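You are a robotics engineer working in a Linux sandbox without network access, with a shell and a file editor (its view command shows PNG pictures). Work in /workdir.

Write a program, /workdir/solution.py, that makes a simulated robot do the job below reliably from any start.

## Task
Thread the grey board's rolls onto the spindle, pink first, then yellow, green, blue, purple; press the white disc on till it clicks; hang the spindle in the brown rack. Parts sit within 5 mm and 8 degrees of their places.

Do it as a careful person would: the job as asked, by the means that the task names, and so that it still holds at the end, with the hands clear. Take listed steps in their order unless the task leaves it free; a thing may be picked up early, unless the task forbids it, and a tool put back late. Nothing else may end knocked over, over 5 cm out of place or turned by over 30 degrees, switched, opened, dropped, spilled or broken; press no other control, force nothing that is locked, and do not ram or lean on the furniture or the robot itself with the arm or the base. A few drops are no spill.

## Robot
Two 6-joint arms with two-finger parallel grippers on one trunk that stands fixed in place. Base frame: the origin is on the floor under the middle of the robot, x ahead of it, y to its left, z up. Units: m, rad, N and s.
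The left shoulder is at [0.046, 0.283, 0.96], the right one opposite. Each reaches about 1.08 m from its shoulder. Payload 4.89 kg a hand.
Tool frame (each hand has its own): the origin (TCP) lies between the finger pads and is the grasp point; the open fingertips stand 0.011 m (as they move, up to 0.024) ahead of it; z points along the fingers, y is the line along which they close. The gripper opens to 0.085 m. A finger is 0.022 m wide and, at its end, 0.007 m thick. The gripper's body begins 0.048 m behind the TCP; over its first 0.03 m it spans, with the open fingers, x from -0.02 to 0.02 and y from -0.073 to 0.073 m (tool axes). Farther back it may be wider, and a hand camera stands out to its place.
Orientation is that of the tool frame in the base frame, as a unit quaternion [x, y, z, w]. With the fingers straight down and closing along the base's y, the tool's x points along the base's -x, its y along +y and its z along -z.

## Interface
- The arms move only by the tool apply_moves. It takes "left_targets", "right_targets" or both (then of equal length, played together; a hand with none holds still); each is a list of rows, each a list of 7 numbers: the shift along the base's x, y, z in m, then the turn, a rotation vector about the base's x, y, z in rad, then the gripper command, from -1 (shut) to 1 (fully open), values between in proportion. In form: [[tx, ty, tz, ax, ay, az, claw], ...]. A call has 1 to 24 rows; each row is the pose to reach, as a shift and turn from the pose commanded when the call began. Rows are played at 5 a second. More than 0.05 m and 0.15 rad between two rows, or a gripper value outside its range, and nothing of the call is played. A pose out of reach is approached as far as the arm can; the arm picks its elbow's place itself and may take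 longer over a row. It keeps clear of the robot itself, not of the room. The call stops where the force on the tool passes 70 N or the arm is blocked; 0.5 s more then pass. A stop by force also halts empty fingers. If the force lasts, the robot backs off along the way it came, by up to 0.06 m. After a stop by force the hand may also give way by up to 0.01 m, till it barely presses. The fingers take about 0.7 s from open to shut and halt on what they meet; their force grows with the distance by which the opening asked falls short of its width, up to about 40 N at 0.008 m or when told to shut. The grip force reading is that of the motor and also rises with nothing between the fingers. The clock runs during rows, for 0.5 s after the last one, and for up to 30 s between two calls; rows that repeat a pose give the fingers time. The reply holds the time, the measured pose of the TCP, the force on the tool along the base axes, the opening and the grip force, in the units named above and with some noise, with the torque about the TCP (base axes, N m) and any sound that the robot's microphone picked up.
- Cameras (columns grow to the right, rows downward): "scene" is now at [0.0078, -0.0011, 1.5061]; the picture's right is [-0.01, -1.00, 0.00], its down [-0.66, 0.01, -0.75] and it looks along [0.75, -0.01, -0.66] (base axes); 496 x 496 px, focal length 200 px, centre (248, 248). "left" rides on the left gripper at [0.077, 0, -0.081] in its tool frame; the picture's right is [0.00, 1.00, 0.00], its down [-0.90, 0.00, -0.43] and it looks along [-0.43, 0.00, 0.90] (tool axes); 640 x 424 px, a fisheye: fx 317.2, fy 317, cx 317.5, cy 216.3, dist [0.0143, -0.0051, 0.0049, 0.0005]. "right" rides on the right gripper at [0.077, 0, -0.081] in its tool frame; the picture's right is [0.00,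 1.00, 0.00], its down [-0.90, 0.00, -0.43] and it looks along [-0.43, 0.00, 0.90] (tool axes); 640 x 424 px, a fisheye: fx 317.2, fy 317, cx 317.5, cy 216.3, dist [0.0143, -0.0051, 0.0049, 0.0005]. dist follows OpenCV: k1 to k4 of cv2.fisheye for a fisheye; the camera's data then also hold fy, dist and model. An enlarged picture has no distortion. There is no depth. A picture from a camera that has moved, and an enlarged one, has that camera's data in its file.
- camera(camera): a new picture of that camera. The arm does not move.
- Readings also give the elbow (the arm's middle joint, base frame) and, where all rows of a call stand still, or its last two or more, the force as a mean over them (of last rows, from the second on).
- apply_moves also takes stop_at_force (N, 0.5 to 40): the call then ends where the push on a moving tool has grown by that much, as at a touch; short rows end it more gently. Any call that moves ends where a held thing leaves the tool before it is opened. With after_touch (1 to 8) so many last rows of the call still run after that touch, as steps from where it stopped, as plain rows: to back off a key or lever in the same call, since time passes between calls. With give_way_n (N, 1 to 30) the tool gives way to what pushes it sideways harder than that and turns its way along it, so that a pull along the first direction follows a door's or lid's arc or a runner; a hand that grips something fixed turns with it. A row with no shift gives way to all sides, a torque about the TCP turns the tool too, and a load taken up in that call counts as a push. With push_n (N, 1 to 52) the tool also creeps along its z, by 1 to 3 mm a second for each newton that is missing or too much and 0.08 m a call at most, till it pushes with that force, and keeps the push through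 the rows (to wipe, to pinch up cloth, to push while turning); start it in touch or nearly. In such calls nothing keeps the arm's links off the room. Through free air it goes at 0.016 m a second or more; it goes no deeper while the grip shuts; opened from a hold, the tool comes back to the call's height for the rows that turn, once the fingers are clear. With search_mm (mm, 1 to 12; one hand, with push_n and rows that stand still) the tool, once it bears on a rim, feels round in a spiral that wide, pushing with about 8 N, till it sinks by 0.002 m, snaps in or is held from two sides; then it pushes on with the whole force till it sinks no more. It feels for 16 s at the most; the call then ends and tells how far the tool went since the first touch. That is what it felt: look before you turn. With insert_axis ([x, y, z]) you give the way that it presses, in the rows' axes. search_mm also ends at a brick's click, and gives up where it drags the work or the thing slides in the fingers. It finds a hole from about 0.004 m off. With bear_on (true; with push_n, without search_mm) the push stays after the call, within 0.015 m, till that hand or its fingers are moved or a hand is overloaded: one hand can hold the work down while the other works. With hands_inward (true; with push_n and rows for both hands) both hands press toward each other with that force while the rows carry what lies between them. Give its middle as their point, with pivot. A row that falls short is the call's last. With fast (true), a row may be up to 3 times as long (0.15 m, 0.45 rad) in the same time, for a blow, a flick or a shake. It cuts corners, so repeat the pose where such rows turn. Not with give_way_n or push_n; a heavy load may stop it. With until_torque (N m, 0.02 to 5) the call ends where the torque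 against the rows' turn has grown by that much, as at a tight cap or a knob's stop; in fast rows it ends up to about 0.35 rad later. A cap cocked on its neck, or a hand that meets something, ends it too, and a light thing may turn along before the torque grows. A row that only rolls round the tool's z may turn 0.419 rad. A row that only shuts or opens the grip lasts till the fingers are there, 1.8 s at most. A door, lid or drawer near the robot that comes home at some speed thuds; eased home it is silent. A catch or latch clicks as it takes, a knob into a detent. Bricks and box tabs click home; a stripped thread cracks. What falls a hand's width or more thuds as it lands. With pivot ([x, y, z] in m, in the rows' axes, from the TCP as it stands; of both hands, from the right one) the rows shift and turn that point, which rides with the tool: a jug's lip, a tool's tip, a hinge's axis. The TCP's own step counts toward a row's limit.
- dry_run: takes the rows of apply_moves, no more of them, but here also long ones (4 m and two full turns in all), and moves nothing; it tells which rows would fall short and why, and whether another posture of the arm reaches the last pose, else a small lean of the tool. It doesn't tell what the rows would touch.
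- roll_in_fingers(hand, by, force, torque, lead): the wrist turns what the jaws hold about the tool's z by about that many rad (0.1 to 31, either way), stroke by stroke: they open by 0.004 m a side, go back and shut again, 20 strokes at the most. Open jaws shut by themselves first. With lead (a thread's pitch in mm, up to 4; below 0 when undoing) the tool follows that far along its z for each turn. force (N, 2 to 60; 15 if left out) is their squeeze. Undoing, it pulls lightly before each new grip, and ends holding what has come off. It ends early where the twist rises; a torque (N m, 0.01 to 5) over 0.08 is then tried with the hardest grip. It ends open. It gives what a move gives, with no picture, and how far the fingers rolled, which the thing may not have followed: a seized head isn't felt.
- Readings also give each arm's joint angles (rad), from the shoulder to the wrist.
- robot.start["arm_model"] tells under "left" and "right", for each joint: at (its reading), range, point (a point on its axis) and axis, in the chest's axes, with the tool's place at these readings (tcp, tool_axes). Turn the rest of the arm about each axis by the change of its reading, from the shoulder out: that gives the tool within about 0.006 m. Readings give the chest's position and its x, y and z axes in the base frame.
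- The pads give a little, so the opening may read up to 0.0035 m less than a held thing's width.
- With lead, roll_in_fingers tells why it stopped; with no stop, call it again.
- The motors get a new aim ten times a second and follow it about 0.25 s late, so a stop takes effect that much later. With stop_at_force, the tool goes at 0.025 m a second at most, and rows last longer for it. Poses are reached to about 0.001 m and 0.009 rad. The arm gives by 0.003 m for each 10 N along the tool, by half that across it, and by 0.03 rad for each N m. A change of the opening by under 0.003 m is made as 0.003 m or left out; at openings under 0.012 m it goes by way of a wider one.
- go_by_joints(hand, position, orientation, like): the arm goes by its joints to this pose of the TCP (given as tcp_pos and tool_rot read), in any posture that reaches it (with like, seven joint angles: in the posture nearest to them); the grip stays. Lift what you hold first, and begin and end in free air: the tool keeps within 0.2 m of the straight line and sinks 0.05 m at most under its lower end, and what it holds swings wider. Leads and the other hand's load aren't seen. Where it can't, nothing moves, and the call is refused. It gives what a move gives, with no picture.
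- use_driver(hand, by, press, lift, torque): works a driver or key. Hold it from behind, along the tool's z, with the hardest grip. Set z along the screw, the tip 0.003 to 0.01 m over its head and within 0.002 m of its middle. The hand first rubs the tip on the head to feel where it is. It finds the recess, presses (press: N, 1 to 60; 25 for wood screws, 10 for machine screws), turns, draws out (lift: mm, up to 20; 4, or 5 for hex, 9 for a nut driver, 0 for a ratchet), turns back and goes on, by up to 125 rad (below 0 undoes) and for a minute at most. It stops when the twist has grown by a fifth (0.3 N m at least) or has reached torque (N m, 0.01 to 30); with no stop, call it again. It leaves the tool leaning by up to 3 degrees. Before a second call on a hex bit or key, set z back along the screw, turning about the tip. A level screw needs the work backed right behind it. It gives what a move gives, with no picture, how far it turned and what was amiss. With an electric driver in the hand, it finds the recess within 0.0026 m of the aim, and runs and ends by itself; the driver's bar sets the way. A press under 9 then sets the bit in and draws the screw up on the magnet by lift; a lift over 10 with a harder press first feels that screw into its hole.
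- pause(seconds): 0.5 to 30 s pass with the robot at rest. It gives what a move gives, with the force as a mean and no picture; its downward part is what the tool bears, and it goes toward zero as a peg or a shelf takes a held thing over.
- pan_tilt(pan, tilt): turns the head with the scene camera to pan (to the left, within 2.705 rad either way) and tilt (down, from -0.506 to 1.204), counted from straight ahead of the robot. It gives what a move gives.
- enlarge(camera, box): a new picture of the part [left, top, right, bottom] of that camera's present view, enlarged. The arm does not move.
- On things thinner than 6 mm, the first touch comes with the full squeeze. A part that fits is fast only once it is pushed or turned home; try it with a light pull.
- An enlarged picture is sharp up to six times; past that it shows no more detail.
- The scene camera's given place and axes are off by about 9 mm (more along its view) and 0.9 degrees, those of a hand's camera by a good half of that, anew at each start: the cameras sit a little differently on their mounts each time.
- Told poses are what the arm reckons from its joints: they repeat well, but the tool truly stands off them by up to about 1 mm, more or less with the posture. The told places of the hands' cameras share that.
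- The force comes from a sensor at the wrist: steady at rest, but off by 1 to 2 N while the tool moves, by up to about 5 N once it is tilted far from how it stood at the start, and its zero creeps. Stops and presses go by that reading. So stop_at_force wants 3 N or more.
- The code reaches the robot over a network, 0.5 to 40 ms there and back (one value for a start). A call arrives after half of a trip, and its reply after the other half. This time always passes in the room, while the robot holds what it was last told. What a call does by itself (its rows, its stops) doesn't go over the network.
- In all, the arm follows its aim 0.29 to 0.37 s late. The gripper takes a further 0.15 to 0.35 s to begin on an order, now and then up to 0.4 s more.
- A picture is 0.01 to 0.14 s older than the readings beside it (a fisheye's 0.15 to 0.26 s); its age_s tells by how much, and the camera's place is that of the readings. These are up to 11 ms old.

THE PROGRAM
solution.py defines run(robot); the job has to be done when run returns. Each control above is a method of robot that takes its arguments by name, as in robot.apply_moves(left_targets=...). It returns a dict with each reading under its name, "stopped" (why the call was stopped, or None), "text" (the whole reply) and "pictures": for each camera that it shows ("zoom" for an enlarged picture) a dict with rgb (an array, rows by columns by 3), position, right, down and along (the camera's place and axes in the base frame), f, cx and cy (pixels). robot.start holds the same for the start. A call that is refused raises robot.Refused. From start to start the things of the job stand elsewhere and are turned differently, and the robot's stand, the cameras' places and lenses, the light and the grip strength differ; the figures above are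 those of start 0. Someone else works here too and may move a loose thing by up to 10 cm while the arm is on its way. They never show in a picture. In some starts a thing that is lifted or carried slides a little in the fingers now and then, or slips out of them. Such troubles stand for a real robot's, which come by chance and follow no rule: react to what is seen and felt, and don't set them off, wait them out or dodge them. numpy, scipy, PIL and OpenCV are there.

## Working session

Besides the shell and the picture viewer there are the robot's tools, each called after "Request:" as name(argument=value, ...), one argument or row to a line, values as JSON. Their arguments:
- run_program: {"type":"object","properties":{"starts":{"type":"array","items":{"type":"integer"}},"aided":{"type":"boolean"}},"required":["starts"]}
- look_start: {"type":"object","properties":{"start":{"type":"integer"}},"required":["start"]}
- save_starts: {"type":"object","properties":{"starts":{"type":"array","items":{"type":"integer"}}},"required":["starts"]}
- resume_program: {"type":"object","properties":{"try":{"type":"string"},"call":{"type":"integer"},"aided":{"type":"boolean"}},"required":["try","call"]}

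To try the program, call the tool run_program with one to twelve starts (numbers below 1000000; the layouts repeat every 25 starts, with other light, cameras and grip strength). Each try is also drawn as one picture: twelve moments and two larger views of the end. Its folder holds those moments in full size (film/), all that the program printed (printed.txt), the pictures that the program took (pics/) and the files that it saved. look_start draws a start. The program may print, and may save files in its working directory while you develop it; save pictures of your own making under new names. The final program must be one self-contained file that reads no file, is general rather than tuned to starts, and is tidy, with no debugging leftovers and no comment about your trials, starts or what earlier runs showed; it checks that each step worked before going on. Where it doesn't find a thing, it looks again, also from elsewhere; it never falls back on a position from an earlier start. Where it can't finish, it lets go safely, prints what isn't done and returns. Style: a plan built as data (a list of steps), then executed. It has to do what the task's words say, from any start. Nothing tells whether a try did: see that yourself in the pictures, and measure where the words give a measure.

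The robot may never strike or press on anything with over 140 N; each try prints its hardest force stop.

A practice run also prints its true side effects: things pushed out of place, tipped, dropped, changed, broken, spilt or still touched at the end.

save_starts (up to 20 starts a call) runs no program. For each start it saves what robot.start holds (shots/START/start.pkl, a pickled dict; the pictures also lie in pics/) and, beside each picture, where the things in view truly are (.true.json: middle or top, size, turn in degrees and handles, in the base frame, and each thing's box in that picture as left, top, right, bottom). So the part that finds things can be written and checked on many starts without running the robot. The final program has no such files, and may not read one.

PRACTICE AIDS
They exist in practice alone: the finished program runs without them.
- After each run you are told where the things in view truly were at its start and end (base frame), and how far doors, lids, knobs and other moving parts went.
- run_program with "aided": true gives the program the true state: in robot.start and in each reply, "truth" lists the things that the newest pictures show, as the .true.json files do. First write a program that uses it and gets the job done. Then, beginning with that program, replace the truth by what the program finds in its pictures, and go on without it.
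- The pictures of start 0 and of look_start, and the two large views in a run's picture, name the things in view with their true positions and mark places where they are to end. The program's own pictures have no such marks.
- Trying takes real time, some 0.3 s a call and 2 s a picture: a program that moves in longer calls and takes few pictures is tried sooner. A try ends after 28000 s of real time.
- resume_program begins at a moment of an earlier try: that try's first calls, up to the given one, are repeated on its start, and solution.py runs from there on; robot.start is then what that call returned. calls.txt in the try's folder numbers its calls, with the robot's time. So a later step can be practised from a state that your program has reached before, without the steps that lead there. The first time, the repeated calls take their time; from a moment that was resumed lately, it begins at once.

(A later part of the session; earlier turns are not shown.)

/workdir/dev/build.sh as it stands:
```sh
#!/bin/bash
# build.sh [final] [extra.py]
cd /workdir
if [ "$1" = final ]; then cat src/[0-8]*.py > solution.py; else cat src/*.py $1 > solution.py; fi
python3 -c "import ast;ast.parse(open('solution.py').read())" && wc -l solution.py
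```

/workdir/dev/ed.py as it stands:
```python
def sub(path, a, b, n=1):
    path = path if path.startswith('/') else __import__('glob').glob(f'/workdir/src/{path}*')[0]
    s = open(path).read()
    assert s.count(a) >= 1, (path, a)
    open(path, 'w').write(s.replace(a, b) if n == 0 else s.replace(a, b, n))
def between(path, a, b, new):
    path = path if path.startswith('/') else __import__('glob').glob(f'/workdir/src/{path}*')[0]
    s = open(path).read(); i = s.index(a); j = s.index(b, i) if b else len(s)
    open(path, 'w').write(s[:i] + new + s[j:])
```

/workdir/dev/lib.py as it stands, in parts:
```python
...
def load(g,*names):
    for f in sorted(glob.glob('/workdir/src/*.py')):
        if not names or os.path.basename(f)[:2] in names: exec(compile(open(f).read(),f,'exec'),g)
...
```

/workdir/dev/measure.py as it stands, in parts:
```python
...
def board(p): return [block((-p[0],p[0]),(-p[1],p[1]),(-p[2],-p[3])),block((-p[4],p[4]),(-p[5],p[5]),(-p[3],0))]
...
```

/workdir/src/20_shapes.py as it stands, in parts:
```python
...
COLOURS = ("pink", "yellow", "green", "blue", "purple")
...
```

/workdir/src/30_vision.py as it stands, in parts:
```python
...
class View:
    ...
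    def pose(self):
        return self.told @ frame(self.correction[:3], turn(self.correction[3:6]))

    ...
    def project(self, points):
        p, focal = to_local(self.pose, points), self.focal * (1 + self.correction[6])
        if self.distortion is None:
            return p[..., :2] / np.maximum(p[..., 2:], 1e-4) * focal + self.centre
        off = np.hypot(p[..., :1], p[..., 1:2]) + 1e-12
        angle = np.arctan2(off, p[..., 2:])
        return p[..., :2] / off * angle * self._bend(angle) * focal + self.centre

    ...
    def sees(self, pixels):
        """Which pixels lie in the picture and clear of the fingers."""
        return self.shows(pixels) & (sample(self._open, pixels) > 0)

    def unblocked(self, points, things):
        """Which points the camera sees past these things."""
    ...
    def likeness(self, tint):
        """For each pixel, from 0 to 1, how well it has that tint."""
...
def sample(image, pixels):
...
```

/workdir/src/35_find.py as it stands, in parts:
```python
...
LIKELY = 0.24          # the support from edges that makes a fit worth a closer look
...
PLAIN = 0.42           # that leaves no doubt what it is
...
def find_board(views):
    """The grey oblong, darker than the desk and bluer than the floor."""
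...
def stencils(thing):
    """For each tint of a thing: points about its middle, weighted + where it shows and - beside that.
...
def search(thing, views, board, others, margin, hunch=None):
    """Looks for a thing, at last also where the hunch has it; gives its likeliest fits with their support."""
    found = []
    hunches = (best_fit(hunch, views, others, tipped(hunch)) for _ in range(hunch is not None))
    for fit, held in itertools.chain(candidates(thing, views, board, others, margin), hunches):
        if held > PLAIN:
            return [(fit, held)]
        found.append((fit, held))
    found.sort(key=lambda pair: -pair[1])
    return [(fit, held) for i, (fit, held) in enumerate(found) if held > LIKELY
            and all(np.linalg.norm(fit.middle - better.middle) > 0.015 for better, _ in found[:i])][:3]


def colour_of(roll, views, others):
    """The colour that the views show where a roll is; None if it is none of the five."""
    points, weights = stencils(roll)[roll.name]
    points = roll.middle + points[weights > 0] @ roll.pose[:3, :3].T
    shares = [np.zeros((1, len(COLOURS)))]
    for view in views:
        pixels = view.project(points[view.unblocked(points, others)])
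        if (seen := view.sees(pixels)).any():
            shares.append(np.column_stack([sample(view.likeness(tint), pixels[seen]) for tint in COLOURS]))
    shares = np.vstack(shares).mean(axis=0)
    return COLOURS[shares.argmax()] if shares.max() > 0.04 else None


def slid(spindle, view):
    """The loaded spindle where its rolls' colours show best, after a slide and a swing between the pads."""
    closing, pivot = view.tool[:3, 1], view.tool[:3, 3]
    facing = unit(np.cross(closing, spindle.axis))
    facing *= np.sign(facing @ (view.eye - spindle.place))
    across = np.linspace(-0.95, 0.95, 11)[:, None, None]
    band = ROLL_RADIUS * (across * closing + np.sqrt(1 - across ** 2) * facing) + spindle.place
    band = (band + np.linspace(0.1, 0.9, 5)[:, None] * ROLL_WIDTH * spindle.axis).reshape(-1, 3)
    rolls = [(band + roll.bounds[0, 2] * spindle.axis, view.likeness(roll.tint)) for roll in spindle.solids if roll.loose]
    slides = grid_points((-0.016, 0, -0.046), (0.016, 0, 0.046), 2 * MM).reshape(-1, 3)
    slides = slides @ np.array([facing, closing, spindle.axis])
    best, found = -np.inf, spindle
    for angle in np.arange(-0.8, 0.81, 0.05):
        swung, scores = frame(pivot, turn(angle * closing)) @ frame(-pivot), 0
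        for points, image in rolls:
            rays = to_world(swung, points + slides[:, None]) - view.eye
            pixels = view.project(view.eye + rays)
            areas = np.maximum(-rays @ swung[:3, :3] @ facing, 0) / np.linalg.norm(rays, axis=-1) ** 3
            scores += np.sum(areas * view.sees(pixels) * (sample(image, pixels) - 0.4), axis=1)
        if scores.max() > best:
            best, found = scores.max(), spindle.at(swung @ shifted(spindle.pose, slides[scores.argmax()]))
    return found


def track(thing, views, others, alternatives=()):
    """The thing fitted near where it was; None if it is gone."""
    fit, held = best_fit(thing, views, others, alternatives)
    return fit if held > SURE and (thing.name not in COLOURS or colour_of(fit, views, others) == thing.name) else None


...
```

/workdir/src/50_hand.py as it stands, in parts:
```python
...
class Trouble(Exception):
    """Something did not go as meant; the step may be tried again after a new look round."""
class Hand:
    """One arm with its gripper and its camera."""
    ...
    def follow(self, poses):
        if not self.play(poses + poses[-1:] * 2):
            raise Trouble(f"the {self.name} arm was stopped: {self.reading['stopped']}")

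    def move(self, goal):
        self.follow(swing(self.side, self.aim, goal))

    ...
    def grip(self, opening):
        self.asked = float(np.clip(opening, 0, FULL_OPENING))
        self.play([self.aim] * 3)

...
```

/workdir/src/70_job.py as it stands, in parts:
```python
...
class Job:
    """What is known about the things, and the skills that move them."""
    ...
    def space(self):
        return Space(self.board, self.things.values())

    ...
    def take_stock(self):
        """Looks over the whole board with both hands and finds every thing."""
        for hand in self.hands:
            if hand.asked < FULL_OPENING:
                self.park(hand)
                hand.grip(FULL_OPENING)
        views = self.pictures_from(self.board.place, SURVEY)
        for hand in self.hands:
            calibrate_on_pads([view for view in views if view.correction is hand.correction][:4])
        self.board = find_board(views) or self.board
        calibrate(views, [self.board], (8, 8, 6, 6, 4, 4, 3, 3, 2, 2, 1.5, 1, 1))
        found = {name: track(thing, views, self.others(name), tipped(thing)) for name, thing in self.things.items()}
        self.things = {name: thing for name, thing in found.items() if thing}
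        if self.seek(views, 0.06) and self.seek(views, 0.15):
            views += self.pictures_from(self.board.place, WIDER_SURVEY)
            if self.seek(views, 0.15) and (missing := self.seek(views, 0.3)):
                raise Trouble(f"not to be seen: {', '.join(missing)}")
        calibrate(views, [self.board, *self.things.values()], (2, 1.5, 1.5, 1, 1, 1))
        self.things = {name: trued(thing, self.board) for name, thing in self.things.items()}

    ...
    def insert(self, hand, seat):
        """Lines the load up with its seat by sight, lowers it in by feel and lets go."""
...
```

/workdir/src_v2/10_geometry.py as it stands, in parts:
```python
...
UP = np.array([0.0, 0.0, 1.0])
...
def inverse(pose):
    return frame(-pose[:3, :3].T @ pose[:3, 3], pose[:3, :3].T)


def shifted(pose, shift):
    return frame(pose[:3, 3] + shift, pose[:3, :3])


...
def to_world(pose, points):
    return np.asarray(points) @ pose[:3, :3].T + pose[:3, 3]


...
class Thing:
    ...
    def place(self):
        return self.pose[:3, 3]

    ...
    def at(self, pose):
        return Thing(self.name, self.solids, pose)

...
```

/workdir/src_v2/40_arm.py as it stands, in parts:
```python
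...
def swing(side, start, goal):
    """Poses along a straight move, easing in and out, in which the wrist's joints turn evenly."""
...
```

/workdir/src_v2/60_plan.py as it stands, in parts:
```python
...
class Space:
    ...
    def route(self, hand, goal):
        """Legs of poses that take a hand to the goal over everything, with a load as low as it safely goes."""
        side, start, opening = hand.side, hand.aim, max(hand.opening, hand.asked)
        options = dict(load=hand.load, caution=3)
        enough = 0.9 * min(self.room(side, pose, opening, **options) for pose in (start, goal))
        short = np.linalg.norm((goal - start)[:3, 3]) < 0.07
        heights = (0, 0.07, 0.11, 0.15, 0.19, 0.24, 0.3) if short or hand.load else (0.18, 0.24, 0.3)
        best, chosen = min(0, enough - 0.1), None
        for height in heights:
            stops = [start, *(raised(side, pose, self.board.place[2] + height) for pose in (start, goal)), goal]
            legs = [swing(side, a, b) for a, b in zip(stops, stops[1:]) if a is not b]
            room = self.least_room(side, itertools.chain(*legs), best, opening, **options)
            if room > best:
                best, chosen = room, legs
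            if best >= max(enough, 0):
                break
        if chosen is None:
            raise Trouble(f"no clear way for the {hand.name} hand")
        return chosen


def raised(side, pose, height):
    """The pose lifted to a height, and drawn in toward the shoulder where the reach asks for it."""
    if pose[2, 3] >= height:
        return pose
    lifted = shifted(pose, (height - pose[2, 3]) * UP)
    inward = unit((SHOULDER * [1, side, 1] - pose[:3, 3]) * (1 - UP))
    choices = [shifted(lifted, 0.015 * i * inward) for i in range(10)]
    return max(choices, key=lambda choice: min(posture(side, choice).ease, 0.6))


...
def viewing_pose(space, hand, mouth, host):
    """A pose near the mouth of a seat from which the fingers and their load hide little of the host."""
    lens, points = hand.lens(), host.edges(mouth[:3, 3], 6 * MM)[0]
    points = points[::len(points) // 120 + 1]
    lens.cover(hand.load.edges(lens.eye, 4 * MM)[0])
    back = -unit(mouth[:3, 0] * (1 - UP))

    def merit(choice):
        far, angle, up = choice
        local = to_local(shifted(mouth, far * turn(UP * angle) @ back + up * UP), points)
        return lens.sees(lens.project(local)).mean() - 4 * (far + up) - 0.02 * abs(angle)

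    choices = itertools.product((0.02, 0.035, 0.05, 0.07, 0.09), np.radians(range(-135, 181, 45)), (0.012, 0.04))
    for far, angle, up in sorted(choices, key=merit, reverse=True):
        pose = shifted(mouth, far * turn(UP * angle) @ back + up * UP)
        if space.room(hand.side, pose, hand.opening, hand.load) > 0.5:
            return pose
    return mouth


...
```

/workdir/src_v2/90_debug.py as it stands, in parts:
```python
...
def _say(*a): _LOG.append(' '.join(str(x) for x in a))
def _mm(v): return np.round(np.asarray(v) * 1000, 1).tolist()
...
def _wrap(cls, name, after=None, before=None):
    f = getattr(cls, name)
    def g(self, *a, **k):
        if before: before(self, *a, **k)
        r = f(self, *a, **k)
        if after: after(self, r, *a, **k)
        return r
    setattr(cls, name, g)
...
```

```bash
cd /workdir/dev; grep -h -B4 "slipped" ../runs/0[12]*/log.txt | grep -E "grip|stopped in row|track" | sed 's/the held.*measured one//' | cut -c1-90 | awk '/grip/{g=$1} /stopped in row/{print g,$1,$6,$NF}' | tr '\n' ';' | cut -c1-1500
cat > inject.py <<'E'

# ---- DEV: drops put in on purpose, to practise the recovery
_RNG = [None]; _ARM = {}; _DROPPED = set()
_WHICH = None
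def _arm(job, r, name, hand, grip, pose):
    if _RNG[0] is None: _RNG[0] = np.random.default_rng(int(abs(job.hands[0].first_picture['rgb'][100:140, 100:140].sum())) + _SALT)
    key = (name, len(hand.load.solids))
    if key not in _DROPPED and _RNG[0].random() < _P:
        _ARM[hand.name] = _RNG[0].uniform(0, 1); _DROPPED.add(key)
_wrap(Job, 'pick_up', _arm)
_travel = Job.travel
def _tr(self, hand, goal):
    if hand.load and hand.name in _ARM:
        u = _ARM[hand.name]
        if u < .75:
            del _ARM[hand.name]
            legs = self.space().route(hand, goal); k = int(sum(map(len, legs)) * u / .75)
            for leg in legs:
                if k < len(leg):
                    if k: hand.follow(leg[:k])
                    _drop(hand)
                hand.follow(leg); k -= len(leg)
    _travel(self, hand, goal)
Job.travel = _tr
def _drop(hand):
    name = hand.load.name; _say(f'!! DROP {name} at', _mm(to_world(hand.pose, hand.load.middle))); hand.load = None; w = hand.asked
    hand.grip(hand.opening + .012)
    if name != 'spindle': hand.grip(w)
    raise Trouble(f'(put in) {name}')
_feel = Hand.feel
def _fe(hand, goal, force):
    if hand.load and hand.name in _ARM:
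        del _ARM[hand.name]
        hand.move(shifted(hand.aim, np.append(_RNG[0].normal(size=2) * .006, .002)))
        _drop(hand)
    return _feel(hand, goal, force)
Hand.feel = _fe
_P, _SALT = .7, 0
E
./build.sh dev/inject.py
```

```text
[65] [67] 12 {};[189] [193] 12 {};[286] [288] 24 {};[269] [271] 5 {};[76] [78] 18 {};[73] [75] 24 {};[78] [82] 22 {};[41] [48] 24 {};[223] [225] 6 {};[98] [100] 4 {};[158] [160] 5 {};[65] [68] 3 'thud'};[123] [125] 17 {};[184] [186] 11 {};[279] [281] 5 'thud'};
1761 solution.py
```

Request:
run_program(
  starts=[19,26,32,35,38,49],
  aided=true,
)

```text
start 19: the program ran to its end; ended at 1120 s after 366 calls; force stops 0; side effects: washi yellow roll on the floor; picture: runs/024_start19/film.png
truly, at the start (base frame, m): walnut tape rack middle [0.74, -0.2, 0.791], turned -121.0 degrees; wooden spindle middle [0.724, -0.02, 0.816], turned -143.0 degrees; pink washi roll middle [0.906, -0.058, 0.766], turned -152.0 degrees; yellow washi roll middle [0.806, -0.073, 0.766], turned 8.0 degrees; green washi roll middle [0.873, 0.02, 0.766], turned -48.0 degrees; blue washi roll middle [0.704, -0.317, 0.766], turned -81.0 degrees; purple washi roll middle [0.903, 0.147, 0.766], turned -88.0 degrees; end disc middle [0.706, -0.399, 0.761], turned 47.0 degrees; grey craft board middle [0.8, -0.103, 0.761], turned -91.0 degrees
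truly, at the end (base frame, m): walnut tape rack middle [0.74, -0.2, 0.791], turned -121.0 degrees; wooden spindle middle [0.821, -0.028, 0.818], turned 159.0 degrees; pink washi roll middle [0.821, -0.029, 0.784], turned 139.0 degrees; yellow washi roll middle [0.737, -0.868, 0.022], turned -95.0 degrees; green washi roll middle [0.873, 0.02, 0.766], turned -48.0 degrees; blue washi roll middle [0.704, -0.317, 0.766], turned -81.0 degrees; purple washi roll middle [0.903, 0.147, 0.766], turned -88.0 degrees; end disc middle [0.706, -0.399, 0.761], turned 47.0 degrees
truly, parts that move: bead page marker turns from -100 (shut) to 100 (open) degrees: 0.4 at the start, 0.4 to 0.4 on the way, 0.4 at the end; bead page marker turns from -100 (shut) to 100 (open) degrees: 0.4 at the start, 0.4 to 0.4 on the way, 0.4 at the end; bead page marker turns from -100 (shut) to 100 (open) degrees: 0.4 at the start, 0.4 to 0.4 on the way, 0.4 at the end; squared page turns from 0 (shut) to 180 (open) degrees: 180 at the start, 180 to 180 on the way, 180 at the end; journal front cover turns from 0 (shut) to 180 (open) degrees: 180 at the start, 180 to 180 on the way, 180 at the end
stand the spindle in the board's socket: (put in) spindle
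thread the pink roll: (put in) pink
thread the yellow roll: (put in) yellow
thread the yellow roll: the yellow is not where it was
thread the yellow roll: the yellow is not where it was
thread the yellow roll: the yellow is not where it was
thread the yellow roll: the yellow is not where it was
thread the yellow roll: the yellow is not where it was
not done: thread the yellow roll; thread the green roll; thread the blue roll; thread the purple roll; set the white disc on; press the disc till it clicks; hang the spindle in the rack

start 26: the program ran to its end; ended at 1442 s after 557 calls; force stops 0; side effects: none; picture: runs/024_start26/film.png
truly, at the start (base frame, m): walnut tape rack middle [0.765, -0.256, 0.791], turned -25.0 degrees; wooden spindle middle [0.889, 0.236, 0.816], turned 71.0 degrees; pink washi roll middle [0.831, 0.017, 0.766], turned 8.0 degrees; yellow washi roll middle [0.906, -0.25, 0.766], turned 4.0 degrees; green washi roll middle [0.796, 0.253, 0.766], turned 137.0 degrees; blue washi roll middle [0.684, -0.028, 0.766], turned 126.0 degrees; purple washi roll middle [0.8, 0.166, 0.766], turned 158.0 degrees; end disc middle [0.885, 0.129, 0.763], turned 125.0 degrees; double-sided tape roll middle [0.988, -0.388, 0.754], turned 177.0 degrees; wide script tape roll middle [1.025, -0.301, 0.77], turned -121.0 degrees; grey craft board middle [0.796, -0.01, 0.761], turned -89.0 degrees; small kraft tape roll middle [1.06, -0.274, 0.756], turned -168.0 degrees; playground photo middle [1.061, -0.358, 0.751], its own corners [[0.999, -0.331, 0.751], [1.013, -0.406, 0.751], [1.123, -0.385, 0.751], [1.109, -0.31, 0.751]], 100% lying open; botanical book page middle [1.058, -0.378, 0.75], its own corners [[0.97, -0.341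, 0.75], [1.005, -0.458, 0.75], [1.147, -0.416, 0.75], [1.112, -0.298, 0.75]], 100% lying open
truly, at the end (base frame, m): walnut tape rack middle [0.765, -0.256, 0.791], turned -25.0 degrees; wooden spindle middle [0.765, -0.256, 0.805], turned 65.0 degrees; pink washi roll middle [0.796, -0.27, 0.804], turned -115.0 degrees; yellow washi roll middle [0.782, -0.264, 0.804], turned -115.0 degrees; green washi roll middle [0.768, -0.257, 0.804], turned -115.0 degrees; blue washi roll middle [0.754, -0.251, 0.804], turned 65.0 degrees; purple washi roll middle [0.738, -0.244, 0.804], turned -115.0 degrees; end disc middle [0.728, -0.239, 0.805], turned 65.0 degrees
truly, parts that move: bead page marker turns from -100 (shut) to 100 (open) degrees: 0.4 at the start, 0.4 to 0.4 on the way, 0.4 at the end; bead page marker turns from -100 (shut) to 100 (open) degrees: 0.4 at the start, 0.4 to 0.4 on the way, 0.4 at the end; bead page marker turns from -100 (shut) to 100 (open) degrees: 0.4 at the start, 0.4 to 0.4 on the way, 0.4 at the end; squared page turns from 0 (shut) to 180 (open) degrees: 180 at the start, 180 to 180 on the way, 180 at the end; journal front cover turns from 0 (shut) to 180 (open) degrees: 180 at the start, 180 to 180 on the way, 180 at the end
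stand the spindle in the board's socket: (put in) spindle
thread the pink roll: (put in) pink
thread the yellow roll: (put in) yellow
thread the green roll: (put in) green
thread the blue roll: (put in) blue
thread the purple roll: (put in) purple
hang the spindle in the rack: (put in) spindle
hang the spindle in the rack: the spindle cannot be set down as it is held
done

start 32: the program ran to its end; ended at 1174 s after 444 calls; force stops 0; side effects: none; picture: runs/024_start32/film.png
truly, at the start (base frame, m): walnut tape rack middle [0.929, -0.325, 0.79], turned 110.0 degrees; wooden spindle middle [0.739, -0.145, 0.816], turned -78.0 degrees; pink washi roll middle [0.693, 0.095, 0.766], turned -54.0 degrees; yellow washi roll middle [0.752, -0.217, 0.766], turned -7.0 degrees; green washi roll middle [0.917, 0.033, 0.764], turned -178.0 degrees; blue washi roll middle [0.818, -0.172, 0.766], turned -161.0 degrees; purple washi roll middle [0.715, -0.059, 0.766], turned -125.0 degrees; end disc middle [0.895, -0.112, 0.763], turned -175.0 degrees; grey craft board middle [0.795, -0.14, 0.761], turned -88.0 degrees
truly, at the end (base frame, m): walnut tape rack middle [0.93, -0.325, 0.79], turned 110.0 degrees; wooden spindle middle [0.932, -0.325, 0.804], turned 31.0 degrees; pink washi roll middle [0.944, -0.357, 0.801], turned 18.0 degrees; yellow washi roll middle [0.938, -0.343, 0.802], turned -149.0 degrees; green washi roll middle [0.933, -0.327, 0.802], turned -160.0 degrees; blue washi roll middle [0.927, -0.313, 0.803], turned 11.0 degrees; purple washi roll middle [0.922, -0.298, 0.804], turned 20.0 degrees; end disc middle [0.918, -0.286, 0.805], turned -165.0 degrees
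truly, parts that move: bead page marker turns from -100 (shut) to 100 (open) degrees: 0.4 at the start, 0.4 to 0.4 on the way, 0.4 at the end; bead page marker turns from -100 (shut) to 100 (open) degrees: 0.4 at the start, 0.4 to 0.4 on the way, 0.4 at the end; bead page marker turns from -100 (shut) to 100 (open) degrees: 0.4 at the start, 0.4 to 0.4 on the way, 0.4 at the end; squared page turns from 0 (shut) to 180 (open) degrees: 180 at the start, 180 to 180 on the way, 180 at the end; journal front cover turns from 0 (shut) to 180 (open) degrees: 180 at the start, 180 to 180 on the way, 180 at the end; checked page turns from 0 (shut) to 180 (open) degrees: -0 at the start, -0 to -0 on the way, -0 at the end
stand the spindle in the board's socket: (put in) spindle
thread the pink roll: (put in) pink
thread the yellow roll: (put in) yellow
thread the blue roll: (put in) blue
set the white disc on: (put in) disc
done

start 35: the program ran to its end; ended at 1262 s after 507 calls; force stops 0; side effects: none; picture: runs/024_start35/film.png
truly, at the start (base frame, m): walnut tape rack middle [0.847, -0.31, 0.791], turned -107.0 degrees; wooden spindle middle [0.658, -0.427, 0.816], turned -149.0 degrees; pink washi roll middle [0.646, -0.06, 0.766], turned -48.0 degrees; yellow washi roll middle [0.778, -0.458, 0.766], turned 88.0 degrees; green washi roll middle [0.848, 0.014, 0.766], turned -177.0 degrees; blue washi roll middle [0.652, -0.237, 0.766], turned -114.0 degrees; purple washi roll middle [0.785, 0.031, 0.766], turned -2.0 degrees; end disc middle [0.749, -0.262, 0.763], turned -16.0 degrees; pen cap middle [0.899, 0.14, 0.756], turned -88.0 degrees; black journal pen middle [0.897, 0.194, 0.755], turned -88.0 degrees; grey craft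 board middle [0.745, -0.202, 0.761], turned -91.0 degrees; meadow sticker photo middle [0.966, 0.223, 0.751], turned -90.0 degrees; double-sided tape roll middle [0.938, -0.538, 0.754], turned 177.0 degrees; wide script tape roll middle [0.975, -0.451, 0.77], turned -121.0 degrees; beach sticker photo middle [0.966, 0.307, 0.751], turned -90.0 degrees
truly, at the end (base frame, m): walnut tape rack middle [0.847, -0.31, 0.791], turned -107.0 degrees; wooden spindle middle [0.847, -0.31, 0.805], turned -17.0 degrees; pink washi roll middle [0.837, -0.342, 0.804], turned -17.0 degrees; yellow washi roll middle [0.842, -0.328, 0.804], turned -17.0 degrees; green washi roll middle [0.846, -0.312, 0.804], turned -17.0 degrees; blue washi roll middle [0.851, -0.297, 0.804], turned 163.0 degrees; purple washi roll middle [0.855, -0.282, 0.804], turned -17.0 degrees; end disc middle [0.859, -0.27, 0.805], turned -17.0 degrees
truly, parts that move: bead page marker turns from -100 (shut) to 100 (open) degrees: 0.4 at the start, 0.4 to 0.4 on the way, 0.4 at the end; bead page marker turns from -100 (shut) to 100 (open) degrees: 0.4 at the start, 0.4 to 0.4 on the way, 0.4 at the end; squared page turns from 0 (shut) to 180 (open) degrees: 180 at the start, 180 to 180 on the way, 180 at the end; bead page marker turns from -100 (shut) to 100 (open) degrees: 0.4 at the start, 0.4 to 0.4 on the way, 0.4 at the end; checked page turns from 0 (shut) to 180 (open) degrees: -0 at the start, -0 to -0 on the way, -0 at the end; tea-stained page turns from 0 (shut) to 180 (open) degrees: -0 at the start, -0 to -0 on the way, -0 at the end
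thread the pink roll: (put in) pink
thread the yellow roll: (put in) yellow
thread the green roll: (put in) green
thread the blue roll: (put in) blue
thread the purple roll: (put in) purple
set the white disc on: (put in) disc
hang the spindle in the rack: (put in) spindle
done

start 38: the program ran to its end; ended at 2159 s after 787 calls; force stops 0; side effects: none; picture: runs/024_start38/film.png
truly, at the start (base frame, m): walnut tape rack middle [0.875, -0.129, 0.791], turned 161.0 degrees; wooden spindle middle [0.628, -0.224, 0.807], turned -155.0 degrees; pink washi roll middle [0.637, -0.003, 0.766], turned -169.0 degrees; yellow washi roll middle [0.712, -0.039, 0.766], turned 178.0 degrees; green washi roll middle [0.737, 0.233, 0.766], turned 57.0 degrees; blue washi roll middle [0.626, -0.097, 0.764], turned 3.0 degrees; purple washi roll middle [0.685, 0.139, 0.766], turned 147.0 degrees; end disc middle [0.868, 0.05, 0.763], turned -11.0 degrees; black journal pen middle [0.897, 0.344, 0.755], turned -88.0 degrees; pen cap middle [0.899, 0.29, 0.756], turned -88.0 degrees; meadow sticker photo middle [0.966, 0.373, 0.751], turned -90.0 degrees; grey craft board middle [0.752, -0.025, 0.761], turned -90.0 degrees; beach sticker photo middle [0.966, 0.457, 0.751], turned -90.0 degrees
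truly, at the end (base frame, m): walnut tape rack middle [0.875, -0.129, 0.791], turned 161.0 degrees; wooden spindle middle [0.766, 0.046, 0.83], turned 74.0 degrees; pink washi roll middle [0.637, -0.003, 0.766], turned -169.0 degrees; yellow washi roll middle [0.712, -0.039, 0.766], turned 178.0 degrees; green washi roll middle [0.737, 0.233, 0.766], turned 57.0 degrees; blue washi roll middle [0.626, -0.097, 0.764], turned 3.0 degrees; purple washi roll middle [0.685, 0.139, 0.766], turned 147.0 degrees; end disc middle [0.868, 0.05, 0.763], turned -11.0 degrees
truly, parts that move: bead page marker turns from -100 (shut) to 100 (open) degrees: 0.4 at the start, 0.4 to 0.4 on the way, 0.4 at the end; bead page marker turns from -100 (shut) to 100 (open) degrees: 0.4 at the start, 0.4 to 0.4 on the way, 0.4 at the end; bead page marker turns from -100 (shut) to 100 (open) degrees: 0.4 at the start, 0.4 to 0.4 on the way, 0.4 at the end; squared page turns from 0 (shut) to 180 (open) degrees: 180 at the start, 180 to 180 on the way, 180 at the end; journal front cover turns from 0 (shut) to 180 (open) degrees: 180 at the start, 180 to 180 on the way, 180 at the end
stand the spindle in the board's socket: (put in) spindle
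stand the spindle in the board's socket: not to be seen: socket
stand the spindle in the board's socket: not to be seen: socket
stand the spindle in the board's socket: not to be seen: socket
stand the spindle in the board's socket: not to be seen: socket
stand the spindle in the board's socket: not to be seen: socket
not done: stand the spindle in the board's socket; thread the pink roll; thread the yellow roll; thread the green roll; thread the blue roll; thread the purple roll; set the white disc on; press the disc till it clicks; hang the spindle in the rack

start 49: the program ran to its end; ended at 998 s after 387 calls; force stops 0; side effects: none; picture: runs/024_start49/film.png
truly, at the start (base frame, m): walnut tape rack middle [0.814, -0.193, 0.791], turned -109.0 degrees; wooden spindle middle [0.628, 0.191, 0.807], turned -85.0 degrees; pink washi roll middle [0.768, 0.141, 0.766], turned -131.0 degrees; yellow washi roll middle [0.869, -0.338, 0.763], turned 102.0 degrees; green washi roll middle [0.869, -0.03, 0.765], turned -4.0 degrees; blue washi roll middle [0.654, -0.056, 0.766], turned 30.0 degrees; purple washi roll middle [0.698, 0.072, 0.766], turned 68.0 degrees; end disc middle [0.703, -0.294, 0.763], turned -174.0 degrees; grey craft board middle [0.747, -0.05, 0.761], turned -91.0 degrees; double-sided tape roll middle [0.938, -0.388, 0.754], turned 177.0 degrees; wide script tape roll middle [0.975, -0.301, 0.77], turned -121.0 degrees; pen cap middle [0.899, 0.29, 0.756], turned -88.0 degrees; black journal pen middle [0.897, 0.344, 0.755], turned -88.0 degrees; small kraft tape roll middle [1.01, -0.274, 0.756], turned -168.0 degrees
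truly, at the end (base frame, m): walnut tape rack middle [0.814, -0.193, 0.791], turned -109.0 degrees; wooden spindle middle [0.815, -0.193, 0.805], turned 161.0 degrees; pink washi roll middle [0.804, -0.225, 0.804], turned -19.0 degrees; yellow washi roll middle [0.808, -0.211, 0.804], turned 161.0 degrees; green washi roll middle [0.814, -0.195, 0.804], turned 161.0 degrees; blue washi roll middle [0.819, -0.18, 0.804], turned 161.0 degrees; purple washi roll middle [0.824, -0.165, 0.804], turned 161.0 degrees; end disc middle [0.828, -0.154, 0.805], turned 162.0 degrees
truly, parts that move: bead page marker turns from -100 (shut) to 100 (open) degrees: 0.4 at the start, 0.4 to 0.4 on the way, 0.4 at the end; bead page marker turns from -100 (shut) to 100 (open) degrees: 0.4 at the start, 0.4 to 0.4 on the way, 0.4 at the end; bead page marker turns from -100 (shut) to 100 (open) degrees: 0.4 at the start, 0.4 to 0.4 on the way, 0.4 at the end; squared page turns from 0 (shut) to 180 (open) degrees: 180 at the start, 180 to 180 on the way, 180 at the end; journal front cover turns from 0 (shut) to 180 (open) degrees: 180 at the start, 180 to 180 on the way, 180 at the end
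thread the yellow roll: (put in) yellow
thread the green roll: (put in) green
thread the blue roll: (put in) blue
set the white disc on: (put in) disc
done
```

```bash
cd /workdir; for s in 19 38; do grep -n -E "!!|search|LOST" runs/024_start$s/log.txt | cut -c1-170 | head -16; done; for s in 26 32 35 49; do echo $s; grep -E "!!|search|LOST" runs/024_start$s/log.txt | tail -n +10| grep -v "put in" | cut -c1-150 | head -26; done
```

```text
3:  search rack [0.47] at [740.1, -200.8, 791.2] true@32 [0.1, -0.8, 0.2] tilt 0.0/0
4:  search spindle [0.47] at [724.0, -20.3, 816.0] true@32 [-0.0, -0.3, -0.0] tilt 0.1/0
5:  search pink [0.51] at [906.3, -58.3, 765.8] true@32 [0.3, -0.3, -0.2] tilt 1.7/0
6:  search yellow [0.53] at [806.3, -73.0, 765.5] true@32 [0.3, -0.0, -0.5] tilt 1.1/0
7:  search green [0.52] at [872.2, 19.5, 766.4] true@32 [-0.8, -0.5, 0.4] tilt 1.8/0
8:  search blue [0.56] at [704.1, -317.1, 765.7] true@32 [0.1, -0.1, -0.3] tilt 0.6/0
9:  search purple [0.51] at [902.3, 147.1, 766.5] true@32 [-0.7, 0.1, 0.5] tilt 3.1/0
10:  search disc [0.45, 0.3, 0.29, 0.23] at [706.3, -399.2, 760.2] true@32 [0.3, -0.2, -0.8] tilt 20.1/21
11:  search socket [0.48] at [820.7, -29.0, 765.5] 
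18:!! DROP spindle at [735.7, -19.7, 842.6]
20:!! [44] TROUBLE (put in) spindle
30:  search spindle [0.47] at [736.0, -19.6, 815.9] true@73 [-0.0, -0.6, -0.1] tilt 0.2/0
50:!! DROP pink at [899.7, -59.2, 803.1]
53:!! [111] TROUBLE (put in) pink
63:  search pink [0.51] at [899.3, -59.3, 765.7] true@140 [-0.7, -0.3, -0.3] tilt 2.3/0
81:!! DROP yellow at [792.4, -33.5, 898.9]
3:  search rack [0.41, 0.28, 0.28, 0.23] at [874.9, -127.7, 789.9] true@32 [-0.1, 1.3, -1.1] tilt 7.0/7
5:  search spindle [0.45, 0.3, 0.11] at [627.9, -223.6, 806.9] true@44 [-0.1, 0.4, -0.1] tilt 0.2/0
6:  search pink [0.47, 0.38, 0.34] at [636.2, -2.6, 766.3] true@44 [-0.8, 0.4, 0.3] tilt 2.0/0
7:  search yellow [0.53] at [711.6, -38.8, 765.5] true@44 [-0.4, 0.2, -0.5] tilt 1.7/0
8:  search green [0.47] at [735.9, 234.4, 765.7] true@44 [-1.1, 1.4, -0.3] tilt 2.6/0
9:  search blue [0.55, 0.55, 0.55, 0.41] at [625.8, -96.4, 763.1] true@44 [-0.2, 0.6, -0.9] tilt 18.0/19
10:  search purple [0.44] at [684.2, 140.3, 766.1] true@44 [-0.8, 1.3, 0.1] tilt 2.7/0
11:  search disc [0.44, 0.42, 0.34, 0.21] at [867.3, 50.9, 762.6] true@44 [-0.7, 0.9, -0.4] tilt 0.4/0
12:  search socket [0.4, 0.24, 0.23, 0.21] at [771.3, 50.7, 764.7] 
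22:!! DROP spindle at [766.1, 46.5, 836.3]
24:!! [75] TROUBLE (put in) spindle
33:  [105] track#13 socket sup 0.33 n6 moved [0.2, 0.7, 0.9] turned 3.3  LOST
34:  search spindle [0.44, 0.44, 0.28, 0.26] at [766.2, 46.7, 829.8] true@105 [0.2, 0.7, -0.2] tilt 0.1/0
35:  search socket [0.26, 0.23, 0.2, 0.19] at [864.4, 50.3, 762.2] 
36:  [117] track#14 socket sup 0.22 n7 moved [5.3, 2.9, -9.7] turned 11.9  LOST
37:  search socket [0.26, 0.26, 0.25, 0.24] at [864.5, 50.1, 762.1] 
26
!! DROP spindle at [817.6, 73.7, 836.5]
  search spindle [0.49, 0.49, 0.37, 0.35] at [817.3, 73.4, 830.0] true@76 [-0.7, -0.6, 0.0] tilt 0.1/0
!! DROP pink at [811.8, 38.7, 893.7]
!! [110-111] SHIFT blue [-3.0, -1.0, 0.0] yaw 1.0 tilt 0
  search pink [0.52] at [728.1, -15.6, 766.1] true@142 [0.1, -0.6, 0.1] tilt 0.9/0
!! DROP yellow at [905.3, -245.3, 792.3]
  search yellow [0.56] at [903.7, -245.2, 765.7] true@204 [-0.3, 0.8, -0.3] tilt 3.9/0
!! DROP green at [781.6, 63.5, 899.5]
  search green [0.54] at [732.4, 59.4, 766.2] true@272 [-0.6, -0.6, 0.2] tilt 1.2/180
!! DROP blue at [684.3, -25.6, 794.8]
  search blue [0.6, 0.39] at [685.1, -25.3, 766.3] true@335 [0.1, -0.3, 0.3] tilt 0.1/0
!! DROP purple at [821.1, 69.2, 890.8]
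  search purple [0.55, 0.55, 0.54, 0.36] at [818.2, 66.5, 853.2] true@398 [0.2, -0.5, -0.8] tilt 28.3/27
!! DROP spindle at [812.6, 16.0, 843.9]
  search spindle [0.48, 0.22] at [892.1, 21.5, 779.3] true@494 [0.1, -0.5, 0.3] tilt 90.0/90
!! [502] TROUBLE the spindle cannot be set down as it is held
32
!! DROP spindle at [747.7, -114.3, 843.1]
  search spindle [0.45] at [747.5, -114.2, 815.7] true@75 [0.5, -0.2, -0.3] tilt 0.2/0
!! DROP pink at [752.9, 17.4, 855.0]
  search pink [0.49] at [753.9, 20.1, 766.1] true@141 [-0.1, 0.1, 0.1] tilt 2.0/0
!! DROP yellow at [780.5, -117.4, 876.9]
  search yellow [0.53] at [781.3, -118.6, 765.7] true@206 [0.3, -0.6, -0.3] tilt 1.1/0
!! DROP blue at [807.4, -144.9, 862.9]
  search blue [0.55] at [811.9, -145.6, 765.9] true@298 [-0.1, -0.6, -0.1] tilt 1.0/0
!! DROP disc at [861.2, -106.8, 889.8]
  search disc [0.52] at [860.8, -106.2, 763.5] true@382 [-0.2, -0.2, 0.5] tilt 1.0/0
35
!! DROP pink at [714.7, -109.9, 895.7]
  search pink [0.52] at [713.0, -110.9, 766.4] true@93 [0.0, -0.9, 0.4] tilt 1.8/0
!! DROP yellow at [777.3, -456.5, 790.7]
  search yellow [0.53] at [777.0, -456.9, 766.0] true@156 [0.0, 1.1, 0.0] tilt 2.0/0
!! DROP green at [847.5, 14.2, 790.1]
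  search green [0.52] at [846.9, 13.9, 767.0] true@217 [-1.1, -0.1, 1.0] tilt 2.4/0
!! DROP blue at [740.7, -151.8, 901.5]
  search blue [0.58] at [721.6, -170.0, 766.4] true@284 [-0.4, 0.0, 0.4] tilt 0.2/180
!! DROP purple at [779.4, 8.3, 806.9]
  search purple [0.47] at [781.7, 6.8, 766.1] true@346 [-0.3, -0.2, 0.1] tilt 2.4/0
!! DROP disc at [751.9, -253.8, 886.7]
  search disc [0.56] at [751.1, -257.2, 763.4] true@410 [-0.9, -0.2, 0.4] tilt 1.1/0
!! DROP spindle at [767.1, -127.4, 899.0]
  search spindle [0.5] at [766.6, -129.6, 818.4] true@483 [0.6, -1.6, 0.4] tilt 1.5/0
49
!! DROP yellow at [866.3, -333.3, 849.2]
  search yellow [0.52, 0.43, 0.28] at [871.7, -333.6, 762.2] true@115 [0.7, 0.4, -0.8] tilt 18.8/16
!! DROP green at [796.9, -1.2, 928.1]
  search green [0.55, 0.55, 0.48, 0.39] at [964.5, -0.2, 771.9] true@177 [0.5, 0.8, -0.1] tilt 89.7/90
!! DROP blue at [731.4, 26.7, 898.8]
!! [208-209] SHIFT purple [-2.0, 3.0, 0.0] yaw 0.0 tilt 0
  search blue [0.6] at [710.7, 30.8, 766.9] true@240 [-0.3, 0.8, 0.9] tilt 0.4/180
!! DROP disc at [707.4, -251.7, 802.4]
  search disc [0.59] at [706.5, -251.4, 763.8] true@327 [-0.5, -0.4, 0.8] tilt 0.9/0
```

```bash
cd /workdir; sed -n 81,125p runs/024_start19/log.txt | grep -E "yellow" | cut -c1-170 | head -8; grep -h -E "track#[0-9]+ socket" runs/02[234]*/log.txt | awk '{print $5, ($6=="n1"?"close":"multi")}' | sort -k2,2 -k1,1n | awk '{a[$2]=a[$2]" "$1} END{for(k in a) print k, substr(a[k],1,120)}'; grep -h "search socket" runs/02[234]*/log.txt | awk '{print $3}' | tr -d '[,]' | sort -n | tr '\n' ' '; grep -B12 -A6 "cannot be set down" runs/024_start26/log.txt | cut -c1-170 | tail -14
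```

```text
!! DROP yellow at [792.4, -33.5, 898.9]
!! [178] TROUBLE (put in) yellow
  search yellow [0.52, 0.51, 0.47, 0.45] at [820.5, -28.8, 783.8] true@207 [83.5, 839.2, 761.8] tilt 0.4/90
== [207] thread the yellow roll
  grasp yellow right lean -35 cost 0.10
  [214] track#37 yellow sup 0.74 n2 moved [0.6, -0.7, 0.9] turned 1.2 true@214 [84.1, 838.3, 762.3] tilt 1.2/90 LOST
!! [214] TROUBLE the yellow is not where it was
  [244] track#45 yellow sup 0.54 n6 moved [0.1, -0.0, 0.0] turned 0.9 true@244 [83.6, 838.9, 761.4] tilt 0.9/90 LOST
multi  0.09 0.19 0.19 0.20 0.20 0.20 0.20 0.20 0.20 0.20 0.20 0.20 0.20 0.20 0.21 0.21 0.21 0.21 0.21 0.21 0.21 0.21 0.22 0.22
close  0.39 0.41 0.42 0.43 0.45 0.46 0.47 0.47 0.47 0.48 0.48 0.48 0.48 0.49 0.50 0.50 0.50 0.51 0.54 0.54 0.56
0.24 0.25 0.25 0.25 0.25 0.25 0.25 0.25 0.25 0.25 0.25 0.26 0.26 0.26 0.26 0.29 0.29 0.29 0.29 0.29 0.4 0.4 0.41 0.41 0.42 0.42 0.42 0.43 0.43 0.44 0.44 0.44 0.44 0.45 0.46 0.46 0.48 0.48 0.48   search spindle [0.48, 0.22] at [892.1, 21.5, 779.3] true@494 [0.1, -0.5, 0.3] tilt 90.0/90
== [494] hang the spindle in the rack
  grasp spindle left lean -90 cost 0.56
  [495] grip left 65.0 -> 65.2 0.0N
  [498] track#81 spindle sup 0.46 n6 moved [-0.8, -0.7, -0.7] turned 0.5 true@498 [-0.7, -1.1, -0.3] tilt 90.5/90 
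  [500] feel short -0.8 off [-0.2, -0.6, -0.6] F [-1.3, 0.5, 0.0]
  [501] grip left 35.0 -> 43.2 43.7N
!! [502] TROUBLE the spindle cannot be set down as it is held
  [505] apply_moves stopped=stopped in row 12 (left hand): TOUCH; the co {}
  [505] feel short 32.9 off [0.6, 0.2, 32.9] F [-0.8, 1.0, -0.7]
  [506] grip left 52.2 -> 52.0 0.1N
  [510] grip left 85.0 -> 85.2 0.0N
  [535] track#82 rack sup 0.49 n6 moved [0.1, -0.1, 0.8] turned 0.2 true@535 [0.6, 0.2, 0.1] tilt 0.2/0 
  [535] track#83 socket sup 0.45 n6 moved [0.1, 0.1, 0.5] turned 0.2  
```

```bash
cd /workdir/dev; cat > /tmp/e.py <<'E'
import sys; sys.path.insert(0,'/workdir/dev')
from ed import *
between('35','def colour_of','def slid','''def has_colour(thing, views, others):
    """Whether the views show a roll's own colour where it is. Other things are known by their shape alone."""
    if thing.name not in COLOURS:
        return True
    points, weights = stencils(thing)[thing.name]
    points = thing.middle + points[weights > 0] @ thing.pose[:3, :3].T
    shares = [np.zeros((1, len(COLOURS)))]
    for view in views:
        pixels = view.project(points[view.unblocked(points, others)])
        if (seen := view.sees(pixels)).any():
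            shares.append(np.column_stack([sample(view.likeness(tint), pixels[seen]) for tint in COLOURS]))
    shares = np.vstack(shares).mean(axis=0)
    return shares.max() > 0.04 and COLOURS[shares.argmax()] == thing.name


''')
sub('35','(thing.name not in COLOURS or colour_of(fit, views, others) == thing.name)','has_colour(fit, views, others)')
between('35','        if held > PLAIN:\n            return [(fit','\n\ndef has_colour','''        if held > LIKELY and has_colour(fit, views, others):
            if held > PLAIN:
                return [(fit, held)]
            found.append((fit, held))
    found.sort(key=lambda pair: -pair[1])
    return [(fit, held) for i, (fit, held) in enumerate(found)
            if all(np.linalg.norm(fit.middle - better.middle) > 0.015 for better, _ in found[:i])][:3]
''')
sub('70','''        self.board = find_board(views) or self.board
''','''        before = self.board.pose
        self.board = find_board(views) or self.board
''')
sub('70','''        self.things = {name: thing for name, thing in found.items() if thing}
''','''        if "socket" in found and not found["socket"]:   # hidden, but it is fixed to the board
            found["socket"] = self.things["socket"].at(self.board.pose @ inverse(before) @ self.things["socket"].pose)
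        self.things = {name: thing for name, thing in found.items() if thing}
''')
sub('60','(0.02, 0.035, 0.05, 0.07, 0.09)','(0.055, 0.07, 0.09)')
sub('60','"""A pose near the mouth of a seat from which the fingers and their load hide little of the host."""','"""A pose beside the mouth of a seat from which the fingers and their load hide little of the host."""')
between('60','        short = np.linalg','            room = self.least_room','''        best, chosen = min(0, enough - 0.1), None
        for stops in ways(side, start, goal, self.board.place[2], hand.load is not None):
            legs = [swing(side, a, b) for a, b in zip(stops, stops[1:]) if a is not b]
''')
sub('60','def raised(side','''def ways(side, start, goal, ground, loaded):
    """Lists of stops from start to goal, the lowest way first. A load is kept low for as long as it can be."""
    shift = (goal - start)[:3, 3]
    if loaded and shift[2] > 0.05:
        straight = swing(side, start, goal)
        for part in (0.7, 0.55):
            low = straight[int(part * len(straight))]
            yield start, shifted(low, (start[2, 3] + 0.012 - low[2, 3]) * UP), goal
    near = loaded or np.linalg.norm(shift) < 0.07
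    for height in (0, 0.07, 0.11, 0.15) * near + (0.19, 0.24, 0.3):
        yield start, raised(side, start, ground + height), raised(side, goal, ground + height), goal


def raised(side''')
sub('60','that take a hand to the goal over everything, with a load as low as it safely goes.','that take a hand to the goal clear of everything.')
E
python3 /tmp/e.py; sed -i 's/(0, 0.07, 0.11, 0.15) \* near/(0, 0.07, 0.11, 0.15) * bool(near)/' ../src/60_plan.py; grep -n "def route" -A22 ../src/60_plan.py; sed -i 's/_P, _SALT = .7, 0/_P, _SALT = .7, 1/' inject.py; ./build.sh dev/inject.py
```

```text
49:    def route(self, hand, goal):
50-        """Legs of poses that take a hand to the goal clear of everything."""
51-        side, start, opening = hand.side, hand.aim, max(hand.opening, hand.asked)
52-        options = dict(load=hand.load, caution=3)
53-        enough = 0.9 * min(self.room(side, pose, opening, **options) for pose in (start, goal))
54-        best, chosen = min(0, enough - 0.1), None
55-        for stops in ways(side, start, goal, self.board.place[2], hand.load is not None):
56-            legs = [swing(side, a, b) for a, b in zip(stops, stops[1:]) if a is not b]
57-            room = self.least_room(side, itertools.chain(*legs), best, opening, **options)
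58-            if room > best:
59-                best, chosen = room, legs
60-            if best >= max(enough, 0):
61-                break
62-        if chosen is None:
63-            raise Trouble(f"no clear way for the {hand.name} hand")
64-        return chosen
65-
66-
67-def ways(side, start, goal, ground, loaded):
68-    """Lists of stops from start to goal, the lowest way first. A load is kept low for as long as it can be."""
69-    shift = (goal - start)[:3, 3]
70-    if loaded and shift[2] > 0.05:
71-        straight = swing(side, start, goal)
1777 solution.py
```

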